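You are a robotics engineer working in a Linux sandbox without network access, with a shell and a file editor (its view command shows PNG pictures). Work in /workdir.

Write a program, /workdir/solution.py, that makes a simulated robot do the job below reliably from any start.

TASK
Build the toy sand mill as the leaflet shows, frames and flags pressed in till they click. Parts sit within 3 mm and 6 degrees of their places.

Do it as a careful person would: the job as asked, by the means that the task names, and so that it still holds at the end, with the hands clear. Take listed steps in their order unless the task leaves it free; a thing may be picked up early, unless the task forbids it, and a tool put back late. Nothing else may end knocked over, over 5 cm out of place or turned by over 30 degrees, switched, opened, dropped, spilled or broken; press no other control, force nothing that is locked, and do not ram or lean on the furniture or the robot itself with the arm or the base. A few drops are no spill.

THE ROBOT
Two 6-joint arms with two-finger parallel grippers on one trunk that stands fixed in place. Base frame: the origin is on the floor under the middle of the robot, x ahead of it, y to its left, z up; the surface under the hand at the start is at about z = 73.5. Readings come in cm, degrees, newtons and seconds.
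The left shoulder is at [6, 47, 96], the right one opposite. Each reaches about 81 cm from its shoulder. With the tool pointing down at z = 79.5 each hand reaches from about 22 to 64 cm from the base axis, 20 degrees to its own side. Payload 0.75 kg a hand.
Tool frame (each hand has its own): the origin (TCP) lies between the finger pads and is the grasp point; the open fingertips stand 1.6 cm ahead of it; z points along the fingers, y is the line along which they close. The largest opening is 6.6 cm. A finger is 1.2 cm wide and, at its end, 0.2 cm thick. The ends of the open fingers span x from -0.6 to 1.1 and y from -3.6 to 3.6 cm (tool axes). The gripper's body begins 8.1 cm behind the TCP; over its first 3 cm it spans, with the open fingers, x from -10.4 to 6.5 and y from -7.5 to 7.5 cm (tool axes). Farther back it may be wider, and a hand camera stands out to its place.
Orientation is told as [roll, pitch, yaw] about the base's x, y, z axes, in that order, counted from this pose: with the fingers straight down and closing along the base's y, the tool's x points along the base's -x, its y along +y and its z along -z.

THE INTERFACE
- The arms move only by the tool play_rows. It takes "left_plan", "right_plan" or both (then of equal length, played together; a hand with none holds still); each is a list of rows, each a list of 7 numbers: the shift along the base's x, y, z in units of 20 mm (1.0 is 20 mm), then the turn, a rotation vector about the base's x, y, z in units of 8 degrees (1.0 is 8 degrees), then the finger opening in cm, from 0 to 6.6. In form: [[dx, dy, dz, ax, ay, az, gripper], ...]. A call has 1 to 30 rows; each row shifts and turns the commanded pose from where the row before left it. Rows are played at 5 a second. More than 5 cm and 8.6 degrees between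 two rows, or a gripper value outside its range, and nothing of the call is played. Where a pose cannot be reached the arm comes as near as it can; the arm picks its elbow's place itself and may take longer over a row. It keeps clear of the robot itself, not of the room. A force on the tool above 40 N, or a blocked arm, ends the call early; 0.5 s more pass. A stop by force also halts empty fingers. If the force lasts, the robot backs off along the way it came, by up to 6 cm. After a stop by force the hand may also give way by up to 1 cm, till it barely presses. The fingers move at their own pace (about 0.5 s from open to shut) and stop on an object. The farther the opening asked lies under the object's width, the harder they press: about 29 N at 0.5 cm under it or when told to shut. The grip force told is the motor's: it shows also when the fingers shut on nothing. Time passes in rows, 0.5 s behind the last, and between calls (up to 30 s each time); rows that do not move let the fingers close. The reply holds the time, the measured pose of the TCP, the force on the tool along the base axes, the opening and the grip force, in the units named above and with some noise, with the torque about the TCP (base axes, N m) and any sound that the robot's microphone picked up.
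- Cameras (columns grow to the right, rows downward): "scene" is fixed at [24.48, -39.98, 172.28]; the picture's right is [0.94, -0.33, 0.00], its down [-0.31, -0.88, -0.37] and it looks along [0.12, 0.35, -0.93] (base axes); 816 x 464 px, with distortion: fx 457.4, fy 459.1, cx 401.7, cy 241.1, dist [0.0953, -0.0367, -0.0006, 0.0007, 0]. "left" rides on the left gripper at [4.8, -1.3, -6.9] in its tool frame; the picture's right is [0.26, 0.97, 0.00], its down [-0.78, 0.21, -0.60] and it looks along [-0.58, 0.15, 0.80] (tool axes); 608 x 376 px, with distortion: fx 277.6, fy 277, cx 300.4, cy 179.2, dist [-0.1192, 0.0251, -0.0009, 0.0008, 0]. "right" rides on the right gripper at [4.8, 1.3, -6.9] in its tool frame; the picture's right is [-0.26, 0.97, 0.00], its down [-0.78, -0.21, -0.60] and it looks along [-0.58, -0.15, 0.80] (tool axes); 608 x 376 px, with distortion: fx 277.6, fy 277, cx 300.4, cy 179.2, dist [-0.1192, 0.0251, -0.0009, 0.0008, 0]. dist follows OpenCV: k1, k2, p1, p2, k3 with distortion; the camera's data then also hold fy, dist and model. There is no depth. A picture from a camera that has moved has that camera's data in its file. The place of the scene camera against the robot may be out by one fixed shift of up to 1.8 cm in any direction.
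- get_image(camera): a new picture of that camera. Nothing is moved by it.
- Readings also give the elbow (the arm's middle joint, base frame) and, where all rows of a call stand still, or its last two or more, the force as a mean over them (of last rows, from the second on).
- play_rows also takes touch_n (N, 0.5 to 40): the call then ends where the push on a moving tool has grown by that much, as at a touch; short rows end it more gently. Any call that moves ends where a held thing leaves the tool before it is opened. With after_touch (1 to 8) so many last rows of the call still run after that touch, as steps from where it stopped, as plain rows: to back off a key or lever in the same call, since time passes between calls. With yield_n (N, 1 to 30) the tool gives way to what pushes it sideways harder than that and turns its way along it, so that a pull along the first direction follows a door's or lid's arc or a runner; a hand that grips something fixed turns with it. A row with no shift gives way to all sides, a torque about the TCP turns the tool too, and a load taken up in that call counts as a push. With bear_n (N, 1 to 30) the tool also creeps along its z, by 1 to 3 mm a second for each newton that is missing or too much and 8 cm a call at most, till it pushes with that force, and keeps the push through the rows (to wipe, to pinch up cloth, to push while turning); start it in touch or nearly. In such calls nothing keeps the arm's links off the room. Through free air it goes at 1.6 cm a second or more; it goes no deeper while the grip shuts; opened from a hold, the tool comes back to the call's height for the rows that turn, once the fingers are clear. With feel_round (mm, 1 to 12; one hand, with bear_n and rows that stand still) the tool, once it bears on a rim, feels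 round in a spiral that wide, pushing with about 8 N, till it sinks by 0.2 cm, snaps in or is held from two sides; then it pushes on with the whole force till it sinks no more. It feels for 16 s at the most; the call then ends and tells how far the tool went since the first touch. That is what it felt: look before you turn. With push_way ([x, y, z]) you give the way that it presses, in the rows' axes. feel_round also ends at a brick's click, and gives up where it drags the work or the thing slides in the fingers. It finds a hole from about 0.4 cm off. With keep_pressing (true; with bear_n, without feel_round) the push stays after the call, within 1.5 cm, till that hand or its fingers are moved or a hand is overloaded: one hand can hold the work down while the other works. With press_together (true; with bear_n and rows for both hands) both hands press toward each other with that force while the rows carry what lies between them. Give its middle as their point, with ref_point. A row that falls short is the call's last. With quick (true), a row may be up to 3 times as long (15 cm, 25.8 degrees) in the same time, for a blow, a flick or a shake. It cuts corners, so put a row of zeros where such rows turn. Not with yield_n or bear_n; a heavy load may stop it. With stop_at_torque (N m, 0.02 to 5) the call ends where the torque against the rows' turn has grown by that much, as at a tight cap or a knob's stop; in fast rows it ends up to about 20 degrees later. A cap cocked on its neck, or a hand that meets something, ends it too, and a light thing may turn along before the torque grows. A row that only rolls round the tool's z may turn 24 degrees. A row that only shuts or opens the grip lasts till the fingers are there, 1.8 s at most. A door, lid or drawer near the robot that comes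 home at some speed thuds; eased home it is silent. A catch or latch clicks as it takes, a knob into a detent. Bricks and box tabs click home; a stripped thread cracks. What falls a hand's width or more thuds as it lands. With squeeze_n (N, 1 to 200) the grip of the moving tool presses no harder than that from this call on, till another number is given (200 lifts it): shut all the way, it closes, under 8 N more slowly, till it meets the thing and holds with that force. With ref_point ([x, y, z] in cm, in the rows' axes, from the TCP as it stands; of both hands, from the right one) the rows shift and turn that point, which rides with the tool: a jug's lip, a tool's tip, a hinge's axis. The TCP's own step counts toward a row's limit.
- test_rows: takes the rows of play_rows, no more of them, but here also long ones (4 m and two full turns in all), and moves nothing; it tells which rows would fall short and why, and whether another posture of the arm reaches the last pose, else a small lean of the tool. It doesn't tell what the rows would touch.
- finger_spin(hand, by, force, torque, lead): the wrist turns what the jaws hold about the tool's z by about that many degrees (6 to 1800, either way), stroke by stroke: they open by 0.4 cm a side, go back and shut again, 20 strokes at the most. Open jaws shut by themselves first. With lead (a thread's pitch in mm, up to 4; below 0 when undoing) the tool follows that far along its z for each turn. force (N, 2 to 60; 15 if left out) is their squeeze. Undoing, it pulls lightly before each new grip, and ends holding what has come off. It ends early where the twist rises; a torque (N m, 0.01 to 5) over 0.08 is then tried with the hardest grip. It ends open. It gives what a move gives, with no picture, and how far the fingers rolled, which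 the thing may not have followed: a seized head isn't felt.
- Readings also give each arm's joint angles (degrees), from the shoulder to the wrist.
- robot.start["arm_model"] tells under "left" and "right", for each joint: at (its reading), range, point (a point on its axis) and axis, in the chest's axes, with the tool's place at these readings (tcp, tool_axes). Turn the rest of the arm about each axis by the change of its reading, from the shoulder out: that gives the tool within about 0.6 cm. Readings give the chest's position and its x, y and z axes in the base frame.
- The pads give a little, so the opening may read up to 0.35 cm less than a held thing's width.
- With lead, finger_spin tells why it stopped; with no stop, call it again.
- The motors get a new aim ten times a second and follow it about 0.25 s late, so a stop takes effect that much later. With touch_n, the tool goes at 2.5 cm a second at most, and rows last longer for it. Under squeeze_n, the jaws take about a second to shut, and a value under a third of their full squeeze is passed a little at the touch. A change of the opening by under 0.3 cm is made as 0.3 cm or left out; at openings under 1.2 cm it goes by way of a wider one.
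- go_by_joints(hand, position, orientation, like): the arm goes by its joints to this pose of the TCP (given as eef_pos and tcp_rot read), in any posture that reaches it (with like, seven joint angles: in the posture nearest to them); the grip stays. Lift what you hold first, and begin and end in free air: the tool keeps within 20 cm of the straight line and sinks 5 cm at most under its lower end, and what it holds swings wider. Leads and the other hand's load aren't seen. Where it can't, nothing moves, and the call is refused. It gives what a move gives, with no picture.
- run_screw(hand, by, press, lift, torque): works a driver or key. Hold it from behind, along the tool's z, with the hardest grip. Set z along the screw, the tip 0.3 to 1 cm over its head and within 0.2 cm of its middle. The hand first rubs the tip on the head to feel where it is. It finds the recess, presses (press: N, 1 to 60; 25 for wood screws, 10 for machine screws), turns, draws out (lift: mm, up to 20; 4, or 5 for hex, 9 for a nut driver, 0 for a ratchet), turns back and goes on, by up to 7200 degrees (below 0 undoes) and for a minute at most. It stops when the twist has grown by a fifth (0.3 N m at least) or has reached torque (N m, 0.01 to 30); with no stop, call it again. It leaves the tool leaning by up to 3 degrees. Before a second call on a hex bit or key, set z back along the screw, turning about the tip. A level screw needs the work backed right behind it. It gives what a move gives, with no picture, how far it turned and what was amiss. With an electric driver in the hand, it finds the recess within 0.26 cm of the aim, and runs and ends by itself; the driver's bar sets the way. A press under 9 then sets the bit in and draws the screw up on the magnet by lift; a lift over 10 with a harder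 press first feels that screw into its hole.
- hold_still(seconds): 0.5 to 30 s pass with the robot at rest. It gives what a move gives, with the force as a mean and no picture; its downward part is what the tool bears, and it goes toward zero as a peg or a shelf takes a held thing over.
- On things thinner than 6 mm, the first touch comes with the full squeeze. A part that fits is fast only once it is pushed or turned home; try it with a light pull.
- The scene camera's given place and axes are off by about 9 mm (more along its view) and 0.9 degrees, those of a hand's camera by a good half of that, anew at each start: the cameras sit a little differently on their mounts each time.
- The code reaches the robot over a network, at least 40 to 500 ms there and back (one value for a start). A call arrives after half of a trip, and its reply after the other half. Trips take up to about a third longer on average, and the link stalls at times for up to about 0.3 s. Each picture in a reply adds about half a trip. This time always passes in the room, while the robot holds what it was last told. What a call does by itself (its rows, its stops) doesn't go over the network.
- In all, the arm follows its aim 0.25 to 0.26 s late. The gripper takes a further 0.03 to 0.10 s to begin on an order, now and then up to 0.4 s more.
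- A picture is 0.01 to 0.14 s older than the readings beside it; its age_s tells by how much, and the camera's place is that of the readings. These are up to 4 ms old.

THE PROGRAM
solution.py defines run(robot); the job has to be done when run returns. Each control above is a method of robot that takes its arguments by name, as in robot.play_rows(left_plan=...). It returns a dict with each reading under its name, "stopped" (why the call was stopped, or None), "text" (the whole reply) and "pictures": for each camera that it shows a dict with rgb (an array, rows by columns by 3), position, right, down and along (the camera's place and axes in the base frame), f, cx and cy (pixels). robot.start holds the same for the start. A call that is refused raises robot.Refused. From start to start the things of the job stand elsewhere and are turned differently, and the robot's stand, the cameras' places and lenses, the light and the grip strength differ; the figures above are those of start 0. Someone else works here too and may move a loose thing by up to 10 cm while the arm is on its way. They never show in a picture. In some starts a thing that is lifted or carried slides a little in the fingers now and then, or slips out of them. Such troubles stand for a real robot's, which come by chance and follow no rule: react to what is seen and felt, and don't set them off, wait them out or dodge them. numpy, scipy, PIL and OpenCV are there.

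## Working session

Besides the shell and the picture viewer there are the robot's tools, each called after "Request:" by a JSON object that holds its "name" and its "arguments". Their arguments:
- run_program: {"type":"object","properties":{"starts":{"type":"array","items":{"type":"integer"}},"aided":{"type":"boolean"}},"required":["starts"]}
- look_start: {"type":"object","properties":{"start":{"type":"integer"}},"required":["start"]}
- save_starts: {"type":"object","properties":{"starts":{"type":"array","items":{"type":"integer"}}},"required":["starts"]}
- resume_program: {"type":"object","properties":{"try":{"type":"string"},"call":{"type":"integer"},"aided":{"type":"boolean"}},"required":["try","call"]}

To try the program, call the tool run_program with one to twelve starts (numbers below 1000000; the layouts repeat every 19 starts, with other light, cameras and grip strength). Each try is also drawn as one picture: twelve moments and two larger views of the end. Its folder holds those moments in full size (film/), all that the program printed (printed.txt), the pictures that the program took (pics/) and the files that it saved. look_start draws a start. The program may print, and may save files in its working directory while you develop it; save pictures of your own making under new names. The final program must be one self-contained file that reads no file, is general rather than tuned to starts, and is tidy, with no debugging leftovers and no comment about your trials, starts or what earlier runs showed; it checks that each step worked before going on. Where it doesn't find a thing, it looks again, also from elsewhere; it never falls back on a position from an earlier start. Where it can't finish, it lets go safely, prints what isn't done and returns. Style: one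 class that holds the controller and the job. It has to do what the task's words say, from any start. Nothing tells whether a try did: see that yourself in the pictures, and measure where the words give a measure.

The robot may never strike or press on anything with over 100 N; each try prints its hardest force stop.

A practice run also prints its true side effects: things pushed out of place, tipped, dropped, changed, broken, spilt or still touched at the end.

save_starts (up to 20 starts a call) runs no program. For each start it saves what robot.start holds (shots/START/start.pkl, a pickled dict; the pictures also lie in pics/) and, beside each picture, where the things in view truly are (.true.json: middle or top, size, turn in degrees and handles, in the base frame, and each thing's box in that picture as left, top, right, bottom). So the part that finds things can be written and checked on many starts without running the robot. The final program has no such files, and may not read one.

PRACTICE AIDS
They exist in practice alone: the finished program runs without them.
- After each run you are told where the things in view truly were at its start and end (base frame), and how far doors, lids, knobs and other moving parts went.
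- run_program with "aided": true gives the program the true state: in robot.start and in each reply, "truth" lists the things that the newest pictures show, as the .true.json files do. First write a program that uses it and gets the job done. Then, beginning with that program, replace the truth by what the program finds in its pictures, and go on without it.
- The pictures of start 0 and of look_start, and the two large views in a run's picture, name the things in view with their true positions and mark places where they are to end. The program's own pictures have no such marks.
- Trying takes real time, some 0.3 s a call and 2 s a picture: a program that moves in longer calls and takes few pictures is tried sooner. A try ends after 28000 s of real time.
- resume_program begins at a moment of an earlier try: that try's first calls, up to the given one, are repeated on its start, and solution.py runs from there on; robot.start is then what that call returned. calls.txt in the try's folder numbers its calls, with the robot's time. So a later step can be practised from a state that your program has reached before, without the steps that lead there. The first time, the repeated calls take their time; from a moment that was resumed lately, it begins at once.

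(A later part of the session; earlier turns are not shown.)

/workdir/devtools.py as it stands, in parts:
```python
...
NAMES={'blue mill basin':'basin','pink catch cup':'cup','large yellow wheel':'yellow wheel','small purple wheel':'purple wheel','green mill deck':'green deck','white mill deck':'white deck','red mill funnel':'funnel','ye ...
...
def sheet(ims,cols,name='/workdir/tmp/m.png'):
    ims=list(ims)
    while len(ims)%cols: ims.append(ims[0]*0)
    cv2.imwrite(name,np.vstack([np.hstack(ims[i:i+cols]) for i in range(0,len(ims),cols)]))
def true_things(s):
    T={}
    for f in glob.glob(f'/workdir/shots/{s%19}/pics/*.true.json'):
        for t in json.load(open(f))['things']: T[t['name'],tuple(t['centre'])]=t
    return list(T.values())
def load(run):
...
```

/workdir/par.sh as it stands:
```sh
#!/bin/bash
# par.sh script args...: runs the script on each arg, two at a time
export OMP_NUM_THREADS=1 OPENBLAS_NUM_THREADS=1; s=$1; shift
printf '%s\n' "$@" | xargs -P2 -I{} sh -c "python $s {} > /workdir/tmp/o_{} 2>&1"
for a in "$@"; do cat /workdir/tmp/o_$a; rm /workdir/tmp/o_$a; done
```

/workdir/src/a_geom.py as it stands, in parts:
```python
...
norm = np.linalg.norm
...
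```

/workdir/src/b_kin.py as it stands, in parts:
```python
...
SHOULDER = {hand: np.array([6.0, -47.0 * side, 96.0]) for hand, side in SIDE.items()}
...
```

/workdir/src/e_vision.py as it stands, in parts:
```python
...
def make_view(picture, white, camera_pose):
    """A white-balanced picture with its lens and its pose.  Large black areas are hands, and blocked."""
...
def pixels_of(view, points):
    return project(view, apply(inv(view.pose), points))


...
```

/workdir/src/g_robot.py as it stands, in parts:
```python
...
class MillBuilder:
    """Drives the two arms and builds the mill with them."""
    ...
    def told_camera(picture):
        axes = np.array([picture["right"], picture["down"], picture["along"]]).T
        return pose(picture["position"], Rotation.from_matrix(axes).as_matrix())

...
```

```bash
cd /workdir && cat devtools.py dev.py | head -120; cat tmp/t7.py; ls runs/010_start0 runs; sed -n 1,200p runs/010_start0/log.txt | cut -c1-170
```

```text
import glob,pickle,json,sys,time,os
np.set_printoptions(suppress=True,precision=2,linewidth=200)
NS=SimpleNamespace
NAMES={'blue mill basin':'basin','pink catch cup':'cup','large yellow wheel':'yellow wheel','small purple wheel':'purple wheel','green mill deck':'green deck','white mill deck':'white deck','red mill funnel':'funnel','yellow mill sieve':'sieve','tall red frame':'red frame','short orange frame':'orange frame','green flag':'flag','frame board':'frame board','wheel board':'wheel board'}
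def draw(view,parts,size=380,focus=None,label='',pad=12,block=False,raw=False):
    E=visible_edges(view,parts,2.0)
    P=[pixels_of(view,apply(place_of(e.part,view),e.points)) for e in E]
    F=np.vstack([p for p,e in zip(P,E) if focus is None or any(e.part is f for f in focus)]+[np.zeros((0,2))])
    if not len(F): F=np.array([[0,0],view.size])
    c=(F.min(0)+F.max(0))/2; h=(F.max(0)-F.min(0)).max()/2+pad; s=-size/2/h
    im=(np.clip(view.image[...,::-1]*.85,0,1)**.8*255).astype(np.uint8)
    if block: im[...,0]=np.minimum(im[...,0]+90*view.blocked,255)
    im=cv2.warpAffine(im,np.array([[s,0,size/2-c[0]*s],[0,s,size/2-c[1]*s]]),(size,size),flags=cv2.INTER_CUBIC)
    for p,e in zip(P,[] if raw else E):
        for q,o in zip((p-c)*s+size/2,e.outline):
            cv2.circle(im,(int(q[0]*8),int(q[1]*8)),4,(255,255,0) if o else ((255,255,255) if e.part.kind.colour!='white' else (0,0,255)),-1,cv2.LINE_AA,3)
    cv2.putText(im,label,(4,14),0,0.45,(0,0,0),3); cv2.putText(im,label,(4,14),0,0.45,(0,255,255),1)
    return im
def sheet(ims,cols,name='/workdir/tmp/m.png'):
    ims=list(ims)
    while len(ims)%cols: ims.append(ims[0]*0)
    cv2.imwrite(name,np.vstack([np.hstack(ims[i:i+cols]) for i in range(0,len(ims),cols)]))
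def true_things(s):
    T={}
    for f in glob.glob(f'/workdir/shots/{s%19}/pics/*.true.json'):
        for t in json.load(open(f))['things']: T[t['name'],tuple(t['centre'])]=t
    return list(T.values())
def load(run):
    "recorded calls of a run, with the pictures' file names put in"
    d=run if '/' in run else glob.glob(f'/workdir/runs/{run}')[0]; R=[]; f=open(d+'/rec.pkl','rb')
    try:
        while True: R.append(pickle.load(f))
    except Exception: pass
    F=sorted(glob.glob(d+'/pics/*.png'),key=lambda n:int(os.path.basename(n).split('_')[0])); G=[r for r in R if r[0]=='get_image']
    for r,n in zip(G,F[len(F)-len(G):]):
        assert r[1]['camera'] in n; r[2]['pictures'][r[1]['camera']]['file']=n
    return R
def pic(r):
    p=r[2]['pictures'][r[1]['camera']]; return dict(p,rgb=cv2.imread(p['file'])[...,::-1].copy())
import glob,pickle,json,sys,time,os
for _f in sorted(glob.glob('/workdir/src/*.py')): exec(compile(open(_f).read(),_f,'exec'))
exec(open('/workdir/devtools.py').read())
import sys; sys.path.insert(0,'/workdir')
from dev import *
exec(open('devwrap.py').read())
class Dry(MillBuilder):
    def __init__(s,f): vars(s).update(KU(open(f,'rb')).load())
    def survey(s): pass
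    def park(s,a): pass
    def pick(s,part,sites):
        attach(part,None); t0=time.time(); arm,hold,tool,site=s.plan(part,sites)
        key=(arm.hand,[g is hold for g in part.kind.grips].index(True)); e=s.site_holds(part,site)[key]; a=s.holds(part,part.pose,[(part.kind.entry + 1.5) * Z])[key]
        h=s.arms[OTHER[arm.hand]]; post=site.base and s.post(h,s.site_pose(site)[:3,3],arm,[e.tool])
        print(' %-12s'%part.kind.name,arm.hand[0],ts(tool)[17:],'c%.1f'%a.cost,'->',ts(e.tool),'c%.1f'%e.cost,'' if any(site is x for x in sites) else 'VIA','| post',post is not None and ts(post),'%.1fs'%(time.time()-t0))
        return arm,site
    def place(s,arm,part,site): part.base,part.pose=site.base,site.pose
Dry(f'tmp/s_{sys.argv[1]}.pkl').build()
runs:
002_start1
003_start0
004_start14
004_start6
005_start14
006_start1
006_start2
007_start14
008_start14
009_start10
009_start14
009_start15
009_start4
009_start5
009_start9
010_start0
010_start10
010_start4
011_start0
012_start0
013_start0

runs/010_start0:
calls.txt
film
film.png
fits.pkl
log.txt
pics
printed.txt
rec.pkl
solution.py
state_basin.pkl
state_plan120.pkl
state_plan26.pkl
state_plan49.pkl
state_plan79.pkl
state_step0.pkl
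state_step1.pkl
state_step2.pkl
  travel [1 t2 cpu2] r [ 32. -38. 103.] yaw18 tilt-0 roll0 q [ 19. -16. 112.   0.  83.   1.] err 0.6 1.2
  travel [2 t4 cpu2] l [ 32.5  18.8 102.2] yaw0 tilt-5 roll0 q [45.  8. 86.  3. 88. 45.] err 0.5 0.5
  travel [4 t6 cpu2] l [35.9 10.8 99.1] yaw-60 tilt8 roll0 q [ 50.  17.  81.   2.  75. -11.] err 0.2 0.4
  travel [6 t8 cpu2] l [ 40.7  30.9 102.2] yaw-100 tilt-5 roll0 q [ 27.   6.  90.  -5.  86. -72.] err 0.3 0.2
  travel [8 t12 cpu2] l [ 29.6  36.3 103. ] yaw-10 tilt-10 roll0 q [ 23. -12. 109.   2.  92.  13.] err 0.4 0.7
  travel [10 t14 cpu2] l [ 42.1  23.8 101.1] yaw0 tilt-0 roll0 q [33. 14. 81.  0. 85. 33.] err 0.4 0.4
  travel [12 t17 cpu2] l [ 40.6  16.8 101.1] yaw70 tilt-0 roll0 q [ 41.  20.  71.  -0.  89. 111.] err 0.1 0.5
  travel [14 t20 cpu2] l [ 32.  38. 103.] yaw-18 tilt-0 roll0 q [ 19. -16. 112.   0.  83.   1.] err 0.6 1.1
  travel [15 t22 cpu2] r [ 33.2 -26.6 101.8] yaw0 tilt-5 roll0 q [35. -0. 99.  3. 86. 35.] err 0.4 0.7
  travel [17 t25 cpu2] r [ 36.1 -18.1  98.9] yaw60 tilt8 roll0 q [ 42.   8.  95.   3.  70. -19.] err 0.2 0.4
  travel [19 t27 cpu2] r [ 40.4 -38.2 101.8] yaw100 tilt-5 roll0 q [ 17.  -0.  98.  -5.  83. -82.] err 0.3 0.2
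  travel [21 t31 cpu2] r [ 30.2 -43.9 102.5] yaw10 tilt-10 roll0 q [  7. -15. 113.  -0.  92.  -2.] err 0.4 0.9
  travel [23 t33 cpu2] r [ 42.8 -31.6 100.8] yaw0 tilt-0 roll0 q [23.  9. 90.  0. 82. 22.] err 0.4 0.4
  travel [25 t36 cpu2] r [ 41.  -25.4 100.8] yaw-70 tilt-0 roll0 q [ 32.  11.  86.  -0.  84. 102.] err 0.1 0.4
  search cup ('m0.68 d0.73', array([42.68, 12.56, 74.16]), 5)
  search red frame ('m0.43 d0.25', array([52.96, 15.76, 79.49]), 0)
  search red frame ('m0.42 d0.24', array([53.03, 27.32, 79.21]), 0)
  search yellow wheel ('m0.66 d0.50', array([ 34.75, -27.55,  77.97]), 2)
  search green deck ('m0.82 d0.90', array([31.67, 24.1 , 75.04]), 1)
  search orange frame ('m0.65 d0.32', array([52.99,  9.87, 78.45]), 1)
  search orange frame ('m0.61 d0.31', array([52.92, 21.57, 78.36]), 0)
  search purple wheel ('m0.51 d0.27', array([ 44.31, -27.48,  77.24]), 7)
  search white deck ('m0.64 d0.70', array([43.85, 29.92, 75.11]), 2)
  search flag ('m0.67 d0.12', array([ 43.11, -44.38,  74.36]), 83)
  search flag ('m0.67 d0.05', array([ 58.68, -35.79,  74.41]), 94)
  search funnel ('m0.51 d0.69', array([ 35.77, -39.3 ,  76.84]), 1)
  search sieve ('m0.90 d1.40', array([ 48.56, -40.3 ,  75.57]), 1)
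BASIN [26 t36 cpu50] [array([-1.42, -0.41, -0.05,  3.3 ,  1.04, -2.13]), array([ 0.44,  0.12, -0.34, -0.49, -0.59,  5.09])]
 plan [26 t36 cpu50] basin [46.71 -6.94 74.3 ] right [43.  -5.9 75.8] yaw-16 tilt-0 roll0 w 5.2 direct
  travel [27 t69 cpu51] r [43.4 -6.8 83.9] yaw14 tilt-0 roll0 q [47. 47. 60.  0. 73. 32.] err 0.4 0.6
  fit#0 basin  s0.99 n223 [-0.01  0.07  0.05 -0.12 -0.04  0.02] | views [0.99]
  travel [29 t72 cpu51] r [42.9 -6.  80.5] yaw-16 tilt0 roll-0 q [48. 51. 59. -0. 70. 64.] err 0.3 0.3
  fit#1 basin  s0.99 n476 [-0.03  0.03 -0.01  0.06  0.1   0.07] | views [0.98 1.  ]
    nudge [-0.14 -0.02 -0.05 -0.28  0.21 -0.18]
    nudge [-0.04  0.05  0.07 -0.2   0.09 -0.19]
    nudge [ 0.1   0.18  0.16  0.23 -0.3  -0.1 ]
    nudge [-0.05 -0.06 -0.08 -0.11  0.07  0.  ]
  held w 5.19
  fit#2 basin held s1.00 n180 [-0.01  0.13 -0.07  0.01 -0.26  0.46] | views [1.]
  travel [39 t86 cpu51] r [37.9 -6.7 79.1] yaw135 tilt-0 roll0 q [ 52.  45.  74.  -0.  63. -83.] err 0.4 1.0
    nudge [ 0.17  0.23  0.07  0.92 -0.5  -0.34]
    nudge [-0.07 -0.08  0.11 -0.03 -0.24  0.25]
    nudge [-0.03  0.1  -0.07  0.1  -0.08 -0.15]
    nudge [-0.15 -0.11 -0.14 -0.3   0.23  0.35]
   push [46 t94 cpu51] [-0.  -0.  -1.5] [-0.01 -0.02  0.15 -0.08  0.06 -0.  ] [0.0, -0.4, 5.2] w 5.19
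   push [47 t95 cpu51] [0. 0. 0.] [-0.1  -0.1   0.05 -0.31  0.25  0.2 ] [-0.8, -1.5, -2.2] w 5.19
 placed [49 t99 cpu51] basin [0.21 0.31] [35.15 -4.03 73.71] [  0.3   0.2 135. ] TRUE [0.  0.  0.8] y0 t1 basin [46.4, -7.4, 76.2] -17.0
STEP 0 cup [49 t99 cpu51]
 plan [49 t99 cpu52] cup [42.68 12.56 74.16] left [42.7 12.6 76.1] yaw-30 tilt15 roll0 w 4.2 direct
  travel [50 t103 cpu52] l [40.  15.6 84.1] yaw-60 tilt-0 roll0 q [ 43.  30.  90.   0.  60. -18.] err 0.5 0.7
  fit#3 cup  s0.57 n46 [-0.32  0.35  0.38  4.21  2.73  0.6 ] | views [0.57]
  travel [52 t105 cpu52] l [42.6 12.6 81.3] yaw-30 tilt10 roll2 q [45. 34. 90. -6. 47. 19.] err 0.0 0.5
  fit#4 cup  s0.82 n170 [-0.25  0.08  0.7  -1.8   1.66 -0.04] | views [0.8  0.84]
    nudge [ 0.05  0.07 -0.13 -0.54  0.52  0.25]
    nudge [ 0.01  0.03 -0.06 -0.15  0.1   0.1 ]
    nudge [-0.01  0.08 -0.1   0.05  0.12  0.09]
  held w 3.98
  fit#5 cup held s0.88 n67 [-0.07 -0.06  0.02  0.34 -0.29 -1.02] | views [0.88]
  !! [61 t118 cpu53] ["right hand out of reach, approached as far as the arm can: row 20 (row 20: the arm would meet the robot's body; short by 1.3 cm and 1.0 degrees)"]
  travel [61 t118 cpu53] r [24.7 -5.6 80.2] yaw15 tilt40 roll0 q [ 80.  27. 113. -65.  39. 117.] err 1.6 1.0
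  travel [63 t125 cpu53] l [35.2 -4.1 79.7] yaw-86 tilt10 roll0 q [ 59.  53.  57.   5.  63. -29.] err 0.7 1.2
  fit#6 cup held s0.50 n62 [ 0.01  0.   -0.02 -0.11  0.17 -0.21] | base s0.99 [ 0.1  -0.3  -0.03  0.28 -0.18 -0.29] | views [0.85 0.84]
    nudge [-0.08  0.04 -0.01  0.28 -0.05 -0.17]
  fit#7 cup held s0.48 n59 [-0.01 -0.    0.01  0.16 -0.12  0.14] | base s1.00 [-0.01  0.01 -0.01  0.12 -0.01  0.01] | views [0.88 0.85]
    nudge [-0.15 -0.02 -0.03  0.42  0.01 -0.03]
    nudge [-0.08 -0.12 -0.14  0.14 -0.11  0.09]
    nudge [-0.02 -0.01  0.07  0.12 -0.01  0.07]
   push [74 t134 cpu53] [-0.  -0.  -1.5] [ 0.   -0.    0.01  0.   -0.    0.  ] [0.4, 0.6, 6.0] w 3.98
   push [75 t135 cpu53] [0. 0. 0.] [-0.01  0.02 -0.    0.   -0.    0.  ] [2.5, -2.6, 0.2] w 3.98
  fit#8 cup  s0.70 n87 [ 0.05 -0.07  0.04  0.2   0.3   0.53] | base s0.99 [ 0.01  0.   -0.02 -0.06  0.07  0.05] | views [0.88 0.92]
 placed [79 t140 cpu54] cup [0.12 0.47] [ 0.05 -0.09  0.45] [  0.5  -0.5 165.9] TRUE [ 0.07 -0.07  1.3 ] y0 t0 basin [35.1, -4.3, 74.3] 134.0
STEP 1 red frame [79 t140 cpu54]
 plan [79 t140 cpu54] red frame [52.96 15.76 79.49] left [53.  15.7 82.9] yaw-90 tilt20 roll0 w 4.4 direct
  travel [80 t144 cpu54] l [50.3 18.8 89.4] yaw-60 tilt-0 roll0 q [ 32.  39.  64.  -0.  78. -27.] err 0.4 0.8
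  fit#9 red frame  s0.39 n49 [ 0.65 -0.5  -0.54 -1.85 -3.45  2.66] | views [0.39]
  travel [82 t146 cpu54] l [52.8 15.5 86.9] yaw-87 tilt22 roll3 q [ 28.  39.  72.  20.  57. -69.] err 0.4 0.7
  fit#10 red frame  s0.63 n213 [-0.8   0.47  0.6   1.52  3.75 -2.25] | views [0.41 0.78]
    nudge [ 0.13 -0.05 -0.15  0.75  1.38 -0.24]
    nudge [-0.11 -0.06 -0.02  0.32  0.99 -0.61]
    nudge [ 0.05  0.02 -0.25  0.27  0.44  0.08]
    nudge [ 0.09 -0.09  0.11 -0.14  0.03 -0.39]
    nudge [ 0.04  0.05 -0.15 -0.02  0.15  0.31]
  held w 4.29
  fit#11 red frame held s0.70 n117 [-0.06  0.05 -0.07 -0.15  0.33  0.57] | views [0.7]
  travel [93 t159 cpu55] r [ 33.3 -19.   85.2] yaw75 tilt30 roll0 q [ 37.   8. 128.  43.  28. -73.] err 1.0 1.7
  travel [94 t165 cpu55] l [38.3 -7.4 85.8] yaw-45 tilt20 roll-0 q [61. 52. 49. -6. 59. 18.] err 0.4 0.6
  fit#12 red frame held s0.75 n218 [ 0.02 -0.   -0.02  0.07  0.07  0.05] | base s0.99 [-0.02  0.01 -0.04 -0.24  0.14 -0.19] | views [0.91 0.81]
    nudge [ 0.06 -0.1   0.26 -0.4  -0.1   0.41]
    nudge [ 0.18 -0.1   0.22 -0.42 -0.51  0.25]
    nudge [-0.02  0.16  0.04  0.14 -0.08  0.25]
    nudge [ 0.13 -0.22  0.25 -0.57 -0.39 -0.04]
    nudge [-0.15  0.19 -0.23  0.14  0.05  0.04]
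  fit#13 red frame held s0.66 n188 [-0.03 -0.    0.   -0.06 -0.31 -0.24] | base s1.00 [-0.    0.01  0.01 -0.04  0.07  0.14] | views [0.87 0.77]
    nudge [ 0.15 -0.05  0.   -0.03 -0.16  0.03]
    nudge [-0.06  0.06 -0.08  0.26  0.14  0.09]
    nudge [ 0.06 -0.16 -0.01 -0.22 -0.09  0.15]
    nudge [-0.04 -0.01 -0.06  0.1  -0.01 -0.29]
   push [110 t179 cpu55] [-0. -0. -3.] [ 0.03 -0.03  0.12 -0.21 -0.09 -0.12] [3.6, -5.6, 9.3] w 4.29
  !! [111 t180 cpu55] ['heard: snap']
   push [111 t180 cpu55] [-0. -0. -8.] [-0.02  0.05  0.03 -0.08 -0.08 -0.27] [5.7, -11.3, 13.5] w 4.29
   push [112 t181 cpu55] [ -0.  -0. -13.] [-0.05  0.07  0.03  0.06 -0.07 -0.24] [3.5, -4.7, 18.2] w 4.29
   push [113 t182 cpu56] [ -0.  -0. -18.] [-0.05  0.09  0.03 -0.01 -0.15 -0.23] [6.7, -13.2, 26.5] w 4.29
   push [114 t184 cpu56] [ -0.  -0. -23.] [-0.13  0.19 -0.06  0.2   0.07 -0.14] [2.8, -6.8, 28.5] w 4.29
   push [115 t185 cpu56] [ -0.  -0. -28.] [-0.38  0.5  -0.66  0.9   0.5  -0.16] [0.1, 0.7, 31.7] w 4.29
   push [116 t186 cpu56] [0. 0. 0.] [-0.04  0.07  0.03  0.27  0.02 -0.04] [-4.5, 9.8, -1.6] w 4.29
  fit#14 red frame  s0.61 n165 [-0.48  0.14  0.63 -0.07  0.25  0.01] | base s0.97 [-0.05  0.28 -0.06 -0.17 -0.09 -0.27] | views [0.79 0.78]
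 placed [120 t191 cpu56] red frame [0.05 0.4 ] [-4.24  0.02  1.6 ] [-0.2  0.   0.3] TRUE [ 10.01 -34.55   6.1 ] y136 t0 [-4.17 -0.    5.6 ] y-180 t0 basin [35.1, -4.0, 74
STEP 2 red frame [120 t191 cpu56]
 plan [120 t191 cpu56] red frame [53.03 27.32 79.21] left [53.1 27.  82.5] yaw-90 tilt-0 roll-0 w 4.4 direct
  travel [121 t195 cpu56] l [50.4 30.3 89.2] yaw-60 tilt-0 roll0 q [ 20.  28.  82.   0.  70. -39.] err 0.3 0.5
  fit#15 red frame  s0.67 n89 [-0.3   0.14  0.28  0.27  0.13  0.36] | views [0.67]
  travel [123 t197 cpu56] l [52.2 27.3 87.4] yaw-89 tilt-0 roll-1 q [ 23.  35.  74.  -0.  72. -67.] err 0.1 1.0
  fit#16 red frame  s0.72 n222 [ 0.01  0.07  0.12  0.02 -0.35 -0.21] | views [0.68 0.75]
    nudge [-0.08  0.12 -0.03 -0.13 -0.31  0.11]
    nudge [ 0.02  0.02  0.04 -0.19 -0.39 -0.06]
    nudge [ 0.04 -0.04 -0.06  0.1  -0.35  0.08]
  held w 4.29
  fit#17 red frame held s0.70 n86 [-0.06 -0.05 -0.07  0.56 -0.06  0.36] | views [0.7]
  travel [132 t207 cpu57] r [ 30.5 -15.1  82.8] yaw90 tilt40 roll0 q [  38.   15.  130.   73.   31. -115.] err 0.8 2.0
  travel [133 t213 cpu57] l [32.4 -1.1 85.5] yaw-45 tilt-0 roll-0 q [61. 46. 57.  0. 76. 16.] err 0.3 0.7
  fit#18 red frame held s0.55 n109 [-0.02 -0.03 -0.01  0.15 -0.05 -0.85] | base s0.98 [-0.05  0.01  0.02  0.31 -0.1   0.18] | views [0.86 0.71]
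    nudge [-0.1  -0.2   0.15  0.09 -0.2  -0.  ]
    nudge [ 0.16 -0.14  0.09 -0.14 -0.14  0.01]
    nudge [ 0.06  0.06 -0.1   0.06  0.07  0.02]
  fit#19 red frame held s0.50 n101 [ 0.01 -0.01 -0.    0.07  0.02  0.06] | base s0.98 [-0.02 -0.    0.03 -0.02  0.08  0.  ] | views [0.84 0.7 ]
    nudge [-0.05  0.2   0.1   0.49  0.24  0.  ]
    nudge [ 0.13 -0.14  0.01 -0.28 -0.13  0.13]
    nudge [ 0.07  0.06  0.01  0.13  0.02 -0.09]
    nudge [-0.   -0.12 -0.01 -0.12  0.02  0.42]
    nudge [ 0.02  0.05 -0.09  0.06 -0.06 -0.27]
   push [148 t226 cpu58] [-0. -0. -3.] [ 0.01  0.02  0.12 -0.14 -0.01  0.01] [-2.9, 5.5, 7.2] w 4.29
  !! [149 t227 cpu58] ['heard: snap']
   push [149 t227 cpu58] [-0. -0. -8.] [ 0.01  0.09 -0.01 -0.07  0.06  0.02] [1.8, -3.0, 15.1] w 4.29
   push [150 t229 cpu58] [ -0.  -0. -13.] [ 0.    0.1  -0.01 -0.21 -0.09  0.04] [4.0, -5.3, 19.4] w 4.29
   push [151 t230 cpu58] [ -0.  -0. -18.] [-0.01  0.12 -0.06 -0.21  0.05  0.03] [2.3, -2.8, 25.0] w 4.29
   push [152 t231 cpu58] [ -0.  -0. -23.] [-0.09  0.18 -0.3  -0.21  0.05 -0.04] [2.1, -3.1, 25.8] w 4.29
   push [153 t233 cpu58] [ -0.  -0. -28.] [-0.36  0.55 -1.31  0.92  0.62 -0.13] [4.7, -10.0, 24.6] w 4.29
   push [154 t234 cpu58] [0. 0. 0.] [-0.01  0.03 -0.02  0.14  0.   -0.01] [-0.7, -1.4, -0.2] w 4.29
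  fit#20 red frame  s0.38 n73 [-0.44  0.07  0.69  0.02  0.12  0.17] | base s0.97 [-0.03  0.14 -0.01 -0.12  0.04 -0.11] | views [0.84 0.65]
 placed [158 t238 cpu58] red frame [0.64 0.54] [4.18 0.03 0.96] [ 0.1 -0.4  0.4] TRUE [ 4.24 -0.07  5.6 ] y-180 t0 [-4.17 -0.    5.6 ] y-180 t0 basin [35.0, -3.9, 74.3] 1
Traceback (most recent call last):
  File "solution.py", line 1685, in run
    try: b.build()
         ~~~~~~~^^
  File "solution.py", line 1558, in build
    self.do_step(*step)
    ~~~~~~~~~~~~^^^^^^^
  File "solution.py", line 1679, in do_step
    s.save('step%d'%s.k); log('STEP',s.k,a[0].name,s.at()); super().do_step(*a); s.k+=1
                                                            ~~~~~~~~~~~~~~~^^^^
  File "solution.py", line 1551, in do_step
    self.bring(part, [self.site(its_kind, seat, self.basin, supports, side) for side in sides])
    ~~~~~~~~~~^^^^^^^^^^^^^^^^^^^^^^^^^^^^^^^^^^^^^^^^^^^^^^^^^^^^^^^^^^^^^^^^^^^^^^^^^^^^^^^^^
  File "solution.py", line 1527, in bring
    self.place(arm, part, site)
    ~~~~~~~~~~^^^^^^^^^^^^^^^^^
  File "solution.py", line 1671, in place
    try: return super().place(arm,part,site)
                ~~~~~~~~~~~~~^^^^^^^^^^^^^^^
  File "solution.py", line 1497, in place
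    raise RuntimeError(f"the {its_kind.name} sits {10 * shift:.0f} mm and {rotation:.0f} degrees off its place")
RuntimeError: the red frame sits 6 mm and 1 degrees off its place

END [158 t238 cpu58]
```

View /workdir/start0/pics/000_scene.png

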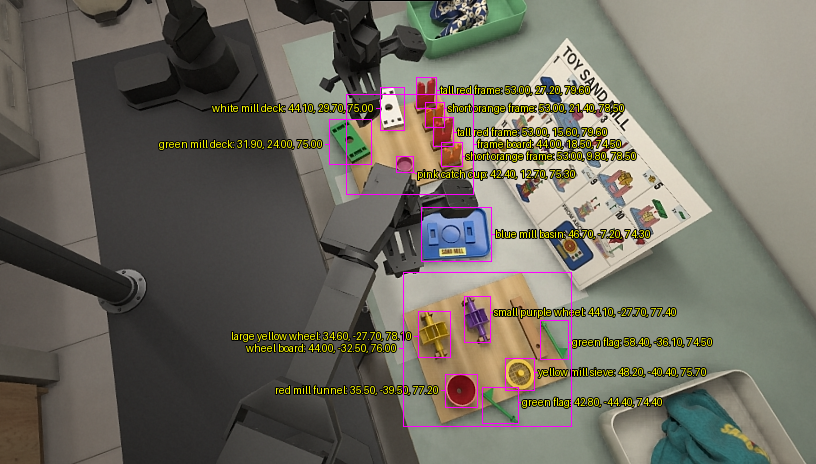

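```bash
cd /workdir && ./par.sh tmp/t7.py 009_start9 009_start10 009_start14 010_start0 2>&1 | grep -v '^ *File\|^    \|Traceback' | cut -c1-175; cat tmp/top.py | head -40
```

```text
 basin        r yaw60 tilt10 roll0 c4.4 -> [32.1 -1.  75.9] yaw45 tilt10 roll0 c4.0  | post False 1.1s
 cup          l yaw-75 tilt12 roll-0 c0.1 -> [35.1 -4.1 76.4] yaw-60 tilt10 roll0 c0.1  | post [24.8 -8.4 79.7] yaw30 tilt40 roll0 2.1s
 red frame    l yaw-90 tilt20 roll1 c0.5 -> [38.1 -7.  82.5] yaw-45 tilt20 roll0 c0.3  | post [ 25.6 -12.   84.9] yaw30 tilt30 roll0 0.9s
 red frame    l yaw-90 tilt-0 roll0 c0.0 -> [32.3 -1.2 82.4] yaw-45 tilt-0 roll0 c0.0  | post [19.7 -6.1 84.9] yaw30 tilt30 roll0 0.8s
 yellow wheel r 7] yaw-0 tilt-0 roll0 c0.4 -> [33.3 -5.7 80.4] yaw-135 tilt-60 roll-0 c3.5  | post [30.1  2.5 88.1] yaw-60 tilt20 roll0 0.3s
 green deck   l yaw-97 tilt5 roll2 c0.2 -> [35.2 -4.1 85. ] yaw-45 tilt5 roll0 c0.3  | post [ 24.4 -12.1  92.9] yaw45 tilt30 roll0 1.3s
 orange frame l yaw-90 tilt20 roll0 c0.4 -> [38.1 -7.  89.5] yaw-45 tilt20 roll0 c0.5  | post [ 27.8 -11.3  90.1] yaw30 tilt40 roll0 0.6s
 orange frame l yaw-90 tilt10 roll-0 c0.3 -> [32.2 -1.2 89.4] yaw-45 tilt10 roll0 c0.1  | post [21.8 -5.4 90.1] yaw30 tilt40 roll0 0.7s
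 purple wheel r 9] yaw-0 tilt-0 roll1 c0.4 -> [35.2 -3.8 89.8] yaw45 tilt-0 roll0 c0.4  | post [31.3  6.  92.5] yaw-75 tilt40 roll0 0.3s
 white deck   l yaw-81 tilt14 roll1 c0.3 -> [35.1 -4.1 92. ] yaw-45 tilt10 roll0 c0.4  | post [ 30.9 -14.3  95.9] yaw75 tilt40 roll0 1.0s
 flag         r 7] yaw72 tilt31 roll-14 c5.8 -> [37.2 -7.8 94.2] yaw-135 tilt-45 roll0 c4.4  | post [31.8  1.7 96.7] yaw-60 tilt40 roll0 1.9s
 flag         r 8] yaw-115 tilt-40 roll-15 c2.5 -> [31.6 -1.3 94.8] yaw30 tilt35 roll0 c1.3  | post [28.3  9.  96.7] yaw-75 tilt40 roll0 2.4s
RuntimeError: the funnel cannot be taken to its place from where it lies
 basin        l yaw19 tilt-0 roll0 c1.3 -> [32.2  2.3 75.8] yaw-45 tilt-0 roll0 c1.2  | post False 1.4s
 cup          l yaw-15 tilt2 roll0 c0.0 -> [35.2 -0.7 76.4] yaw-60 tilt-0 roll0 c0.0  | post [23.2 -5.4 83.4] yaw30 tilt30 roll0 1.8s
 red frame    l yaw-92 tilt9 roll1 c0.2 -> [38.1 -3.5 82.4] yaw-45 tilt10 roll0 c0.1  | post [26.2 -8.3 84.6] yaw30 tilt30 roll0 0.9s
 red frame    l yaw-91 tilt-0 roll0 c0.0 -> [32.2  2.3 82.4] yaw-45 tilt-0 roll0 c0.0  | post [21.9 -5.3 84.6] yaw45 tilt30 roll0 0.9s
 yellow wheel r 7] yaw-1 tilt-0 roll2 c0.5 -> [33.3 -2.2 80.4] yaw-135 tilt-60 roll-0 c3.4  | post [30.   6.3 88.6] yaw-60 tilt20 roll0 0.4s
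 green deck   l yaw18 tilt-2 roll-6 c0.5 -> [35.2 -0.6 85. ] yaw-45 tilt-0 roll0 c0.0  | post [24.9 -8.3 92.6] yaw45 tilt30 roll0 1.0s
 orange frame l yaw-92 tilt15 roll1 c0.4 -> [38.1 -3.5 89.5] yaw-45 tilt15 roll0 c0.2  | post [28.3 -7.7 89.9] yaw30 tilt40 roll0 0.6s
 orange frame l yaw-92 tilt-0 roll0 c0.0 -> [32.2  2.3 89.4] yaw-45 tilt-0 roll0 c0.0  | post [23.8 -4.1 89.9] yaw45 tilt40 roll0 0.7s
 purple wheel r 9] yaw-0 tilt-0 roll1 c0.4 -> [35.2 -0.2 89.8] yaw45 tilt-0 roll0 c0.7  | post [31.2 10.  93. ] yaw-75 tilt40 roll0 0.3s
 white deck   l yaw-9 tilt5 roll3 c0.1 -> [35.1 -0.6 92. ] yaw-45 tilt5 roll0 c0.0  | post [ 31.2 -10.3  95.7] yaw75 tilt40 roll0 1.0s
 flag         r 5] yaw25 tilt29 roll12 c3.2 -> [36.9 -4.  94. ] yaw-150 tilt-55 roll0 c3.3  | post [34.2  7.  97.2] yaw-75 tilt40 roll0 1.9s
RuntimeError: the flag cannot be taken to its place from where it lies
 basin        l yaw158 tilt-20 roll0 c4.1 -> [31.6 -0.6 75.7] yaw135 tilt-20 roll0 c3.9  | post False 0.9s
 cup          l yaw-45 tilt15 roll-1 c0.1 -> [35.1 -4.1 76.4] yaw-60 tilt10 roll0 c0.1  | post [24.1 -7.8 79.9] yaw30 tilt40 roll0 1.9s
 red frame    l yaw-90 tilt15 roll-0 c0.3 -> [38.1 -7.1 82.5] yaw-45 tilt15 roll0 c0.5  | post [ 25.  -11.4  85.1] yaw30 tilt30 roll0 1.1s
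 red frame    l yaw-90 tilt0 roll0 c0.0 -> [32.2 -1.2 82.4] yaw-45 tilt-0 roll0 c0.0  | post [20.5 -1.9 81.1] yaw15 tilt40 roll0 0.9s
 yellow wheel r 8] yaw11 tilt-0 roll1 c0.4 -> [33.3 -5.7 80.4] yaw-135 tilt-60 roll-0 c3.5  | post [29.4  3.2 88.3] yaw-60 tilt20 roll0 0.3s
 green deck   l yaw-94 tilt10 roll-1 c0.2 -> [35.1 -4.1 85. ] yaw-45 tilt10 roll0 c0.1  | post [ 23.6 -11.7  93.1] yaw45 tilt30 roll0 1.2s
 orange frame l yaw-90 tilt20 roll-0 c0.5 -> [38.  -7.  89.5] yaw-45 tilt20 roll0 c0.5  | post [ 27.1 -10.8  90.3] yaw30 tilt40 roll0 0.6s
 orange frame l yaw-90 tilt1 roll0 c0.0 -> [32.2 -1.2 89.4] yaw-45 tilt-0 roll0 c0.0  | post [21.2 -4.8 90.3] yaw30 tilt40 roll0 0.8s
 purple wheel r  ] yaw11 tilt-0 roll1 c0.4 -> [35.2 -3.8 89.8] yaw45 tilt-0 roll0 c0.4  | post [25.9  3.2 92.5] yaw-45 tilt40 roll0 0.3s
 white deck   l yaw-13 tilt10 roll2 c0.2 -> [35.1 -4.1 92. ] yaw-45 tilt10 roll0 c0.4  | post [ 30.  -14.4  96.1] yaw75 tilt40 roll0 1.0s
 flag         r 9] yaw-177 tilt-40 roll9 c3.7 -> [ 52.9 -32.2  80. ] yaw116 tilt55 roll0 c3.6 VIA | post False 10.0s
 flag         r 7] yaw71 tilt-35 roll0 c1.3 -> [37.  -7.2 94.4] yaw-165 tilt-35 roll0 c1.8  | post [33.7  3.8 96.7] yaw-75 tilt40 roll0 2.5s
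RuntimeError: the flag cannot be taken to its place from where it lies
 basin        r yaw-16 tilt-0 roll0 c1.3 -> [38.  -6.8 75.8] yaw135 tilt-0 roll0 c1.3  | post False 1.3s
 cup          l yaw-30 tilt16 roll-1 c1.0 -> [35.3 -4.1 76.4] yaw-60 tilt10 roll0 c0.1  | post [23.5 -8.8 83.9] yaw30 tilt30 roll0 2.5s
 red frame    l yaw-90 tilt20 roll-0 c0.4 -> [38.2 -7.  82.5] yaw-45 tilt20 roll0 c0.3  | post [ 26.4 -11.8  85.1] yaw30 tilt30 roll0 1.0s
 red frame    l yaw-89 tilt-0 roll0 c0.1 -> [32.5 -1.2 82.4] yaw-45 tilt-0 roll0 c0.0  | post [20.5 -5.9 85.1] yaw30 tilt30 roll0 0.8s
 yellow wheel r 6] yaw0 tilt-0 roll1 c0.4 -> [33.5 -5.7 80.4] yaw-135 tilt-60 roll-0 c3.6  | post [30.1  2.9 88.7] yaw-60 tilt20 roll0 0.3s
 green deck   l yaw-76 tilt5 roll1 c0.2 -> [35.4 -4.1 85. ] yaw-45 tilt5 roll0 c0.3  | post [ 27.5 -14.1  93.1] yaw60 tilt30 roll0 1.2s
 orange frame l yaw-90 tilt20 roll-0 c0.4 -> [38.2 -7.  89.5] yaw-45 tilt20 roll0 c0.5  | post [ 34.3 -16.8  90.4] yaw75 tilt40 roll0 0.7s
 orange frame l yaw-90 tilt10 roll1 c0.2 -> [32.4 -1.2 89.4] yaw-45 tilt10 roll0 c0.1  | post [22.6 -5.2 90.4] yaw30 tilt40 roll0 0.8s
 purple wheel r 9] yaw1 tilt-0 roll1 c0.4 -> [35.4 -3.8 89.8] yaw45 tilt-0 roll0 c0.4  | post [26.6  3.2 93. ] yaw-45 tilt40 roll0 0.3s
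 white deck   l yaw-95 tilt15 roll3 c0.5 -> [35.2 -4.  92. ] yaw-45 tilt15 roll0 c0.2  | post [ 31.3 -13.8  96.2] yaw75 tilt40 roll0 1.1s
 flag         r 5] yaw123 tilt-28 roll-3 c2.3 -> [37.4 -7.4 94.5] yaw30 tilt55 roll0 c3.7  | post [34.3  3.6 97.2] yaw-75 tilt40 roll0 1.7s
 flag         r 9] yaw97 tilt48 roll7 c2.7 -> [ 54.  -26.9  78.5] yaw105 tilt-45 roll0 c1.9 VIA | post False 10.8s
 flag         r 1] yaw75 tilt35 roll0 c1.7 -> [31.8 -1.3 94.8] yaw30 tilt35 roll0 c1.3  | post [28.4  9.6 97.2] yaw-75 tilt40 roll0 3.3s
 funnel       r 7] yaw45 tilt1 roll1 c0.5 -> [35.1 -3.7 95.6] yaw120 tilt-0 roll0 c0.5  | post [24.1 -2.1 97.2] yaw-15 tilt40 roll0 3.3s
 sieve        r 3] yaw15 tilt-0 roll-1 c0.0 -> [35.1 -3.7 97.6] yaw105 tilt-0 roll0 c0.0  | post [ 24.1  -2.1 101.2] yaw-15 tilt40 roll0 1.4s
import sys; sys.path.insert(0,'/workdir')
from dev import *
ims=[]
for s in range(19):
    st=pickle.load(open(f'shots/{s}/start.pkl','rb')); p=st['pictures']['scene']; v=make_view(p,np.array([200,200,200.]),MillBuilder.told_camera(p))
    y,x=np.meshgrid(np.arange(72,-72,-.36),np.arange(88,16,-.36)); px=pixels_of(v,np.dstack([x,y,0*x+74]))
    im=cv2.remap(p['rgb'][...,::-1],px.astype(np.float32),None,cv2.INTER_LINEAR)
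    for X_ in range(20,90,10):
        for Y_ in range(-70,71,10): cv2.circle(im,(int((72-Y_)/.36),int((88-X_)/.36)),1,(0,0,255) if X_==50 or Y_==0 else (0,0,0),-1)
    cv2.putText(im,str(s),(5,195),0,.6,(0,255,255),2); ims.append(im)
sheet(ims,4)
```

```bash
cd /workdir && cat > tmp/t8.py <<'E'
import sys; sys.path.insert(0,'/workdir')
from dev import *
for s in range(19):
    T=true_things(s); b=[t for t in T if t['name']=='wheel board'][0]
    out=[]
    for t in T:
        if t['name'] in('green flag',) or t['name'] in NAMES and t['tilt']>10:
            c=np.array(t['centre']); d=c-SHOULDER['right']
            out.append('%s %s r%.0f yaw%d t%d'%(NAMES[t['name']],c,norm(d[:2]),t['yaw'],t['tilt']))
    print(s,b['centre'][:2],b['yaw'],' | '.join(out))
E
python tmp/t8.py; cat > tmp/t9.py <<'E'
import sys; sys.path.insert(0,'/workdir')
from dev import *
ims=[]
for s in range(19):
    st=pickle.load(open(f'shots/{s}/start.pkl','rb')); p=st['pictures']['scene']; v=make_view(p,np.array([200,200,200.]),MillBuilder.told_camera(p))
    b=[t for t in true_things(s) if t['name']=='wheel board'][0]['centre']
    y,x=np.meshgrid(b[1]+np.linspace(20,-20,260),b[0]+np.linspace(22,-18,260)); px=pixels_of(v,np.dstack([x,y,0*x+74.5]))
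    im=cv2.remap(p['rgb'][...,::-1],px.astype(np.float32),None,cv2.INTER_LINEAR)
    cv2.putText(im,str(s),(5,20),0,.6,(0,255,255),2); ims.append(im)
sheet(ims,5)
E
python tmp/t9.py
```

```text
0 [44.0, -32.5] -90.0 yellow wheel [ 34.6 -27.7  78.1] r35 yaw-90 t11 | purple wheel [ 44.1 -27.7  77.4] r43 yaw-90 t11 | flag [ 58.4 -36.1  74.5] r54 yaw7 t93 | flag [ 42.8 -44.4  74.4] r37 yaw34 t83
1 [49.5, -32.0] -93.0 yellow wheel [ 40.3 -26.7  78.1] r40 yaw-93 t11 | purple wheel [ 49.8 -27.2  77.4] r48 yaw-93 t11 | flag [ 64.2 -31.4  74.8] r60 yaw-176 t93 | flag [ 48.1 -50.   73.9] r42 yaw-139 t93
2 [42.9, -34.2] -84.0 yellow wheel [ 33.  -30.3  78.1] r32 yaw-84 t11 | purple wheel [ 42.5 -29.4  77.4] r41 yaw-84 t11 | sieve [ 41.  -47.9  75.3] r35 yaw-84 t13 | flag [ 55.8 -22.4  74.3] r56 yaw36 t90 | flag [ 49.8 -35.4  74.8] r45 yaw-172 t93
3 [44.0, -22.5] -90.0 yellow wheel [ 34.6 -17.7  78.1] r41 yaw-90 t11 | purple wheel [ 44.1 -17.7  77.4] r48 yaw-90 t11 | sieve [ 38.3 -34.6  75.6] r35 yaw122 t20 | flag [ 54.8 -13.4  74.7] r59 yaw-178 t94 | flag [ 53.2 -29.9  74.8] r50 yaw108 t93
4 [45.2, -33.8] -91.0 yellow wheel [ 35.9 -28.8  78.1] r35 yaw-91 t11 | purple wheel [ 45.4 -29.   77.4] r43 yaw-91 t11 | flag [ 62.8 -35.3  73.9] r58 yaw174 t93 | flag [ 55.1 -39.1  78.9] r50 yaw-91 t0
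5 [38.7, -40.4] -90.0 yellow wheel [ 29.2 -35.7  78.1] r26 yaw-90 t11 | purple wheel [ 38.7 -35.6  77.4] r35 yaw-90 t11 | sieve [ 40.2 -53.2  75.4] r35 yaw-133 t16 | flag [ 52.6 -46.   74.6] r47 yaw7 t93 | flag [ 49.9 -51.1  74.6] r44 yaw3 t90
6 [39.0, -27.5] -90.0 yellow wheel [ 29.6 -22.7  78.1] r34 yaw-90 t11 | purple wheel [ 39.1 -22.7  77.4] r41 yaw-90 t11 | flag [ 61.6 -30.8  73.9] r58 yaw-88 t93 | flag [ 42.9 -32.2  74.8] r40 yaw-108 t93
7 [39.0, -37.5] -90.0 yellow wheel [ 29.6 -32.7  78.1] r28 yaw-90 t11 | purple wheel [ 39.1 -32.7  77.4] r36 yaw-90 t11 | sieve [ 46.3 -50.6  75.4] r40 yaw-17 t14 | flag [ 55.7 -38.8  73.9] r50 yaw5 t93 | flag [ 42.7 -43.2  74.8] r37 yaw3 t93
8 [49.0, -27.5] -90.0 yellow wheel [ 39.6 -22.7  78.1] r41 yaw-90 t11 | purple wheel [ 49.1 -22.7  77.4] r49 yaw-90 t11 | flag [ 61.9 -18.8  74.4] r63 yaw75 t94 | flag [ 41.  -41.7  73.9] r35 yaw-101 t93
9 [44.0, -32.5] -90.0 yellow wheel [ 34.6 -27.7  78.1] r35 yaw-90 t11 | purple wheel [ 44.1 -27.7  77.4] r43 yaw-90 t11 | funnel [ 59.4 -37.2  75.9] r54 yaw-149 t74 | sieve [ 45.  -45.   75.5] r39 yaw-74 t18 | flag [ 57.8 -32.3  74.5] r54 yaw167 t74 | flag [ 37.6 -48.4  74.2] r32 yaw-112 t73
10 [39.5, -22.5] -90.0 yellow wheel [ 30.  -17.7  78.1] r38 yaw-90 t11 | purple wheel [ 39.5 -17.7  77.4] r45 yaw-90 t11 | flag [ 54.4 -28.8  74.4] r52 yaw117 t83 | flag [ 34.7 -26.9  74.8] r35 yaw37 t93
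11 [44.0, -22.5] -90.0 yellow wheel [ 34.6 -17.7  78.1] r41 yaw-90 t11 | purple wheel [ 44.1 -17.7  77.4] r48 yaw-90 t11 | flag [ 57.6 -25.7  74.8] r56 yaw-6 t93 | flag [ 46.6 -30.6  74.8] r44 yaw5 t93
12 [39.0, -27.5] -90.0 yellow wheel [ 29.6 -22.7  78.1] r34 yaw-90 t11 | purple wheel [ 39.1 -22.7  77.4] r41 yaw-90 t11 | flag [ 55.4 -39.2  73.9] r50 yaw175 t93 | flag [ 44.  -38.3  74.6] r39 yaw-11 t90
13 [44.0, -22.5] -90.0 yellow wheel [ 34.6 -17.7  78.1] r41 yaw-90 t11 | purple wheel [ 44.1 -17.7  77.4] r48 yaw-90 t11 | flag [ 58.7 -14.4  74.5] r62 yaw114 t76 | flag [ 42.6 -28.   74.8] r41 yaw-41 t93
14 [42.1, -29.2] -79.0 yellow wheel [ 31.9 -26.4  78.1] r33 yaw-79 t11 | purple wheel [ 41.2 -24.5  77.4] r42 yaw-79 t11 | funnel [ 36.1 -46.2  75.4] r30 yaw21 t62 | sieve [ 50.3 -41.3  75.3] r45 yaw-180 t13 | flag [ 64.7 -22.   73.9] r64 yaw-88 t93 | flag [ 41.5 -33.3  74.8] r38 yaw-86 t93
15 [44.0, -27.5] -90.0 yellow wheel [ 34.6 -22.7  78.1] r38 yaw-90 t11 | purple wheel [ 44.1 -22.7  77.4] r45 yaw-90 t11 | flag [ 62.9 -25.   73.9] r61 yaw33 t93 | flag [ 45.3 -35.2  74.8] r41 yaw-112 t93
16 [45.1, -27.2] -89.0 yellow wheel [ 35.5 -22.6  78.1] r38 yaw-89 t11 | purple wheel [ 45.  -22.4  77.4] r46 yaw-89 t11 | flag [ 62.1 -38.9  73.9] r57 yaw176 t93 | flag [ 46.4 -31.5  74.8] r43 yaw-117 t93
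17 [44.0, -22.5] -90.0 yellow wheel [ 34.6 -17.7  78.1] r41 yaw-90 t11 | purple wheel [ 44.1 -17.7  77.4] r48 yaw-90 t11 | flag [ 61.8 -22.4  73.9] r61 yaw-145 t93 | flag [ 55.2 -35.2  74.3] r51 yaw-55 t82
18 [39.6, -27.3] -89.0 yellow wheel [ 30.1 -22.6  78.1] r34 yaw-89 t11 | purple wheel [ 39.6 -22.5  77.4] r42 yaw-89 t11 | sieve [ 45.8 -40.6  75.4] r40 yaw-48 t13 | flag [ 56.5 -36.6  73.9] r52 yaw-166 t93 | flag [ 45.8 -32.4  74.8] r42 yaw172 t93
```

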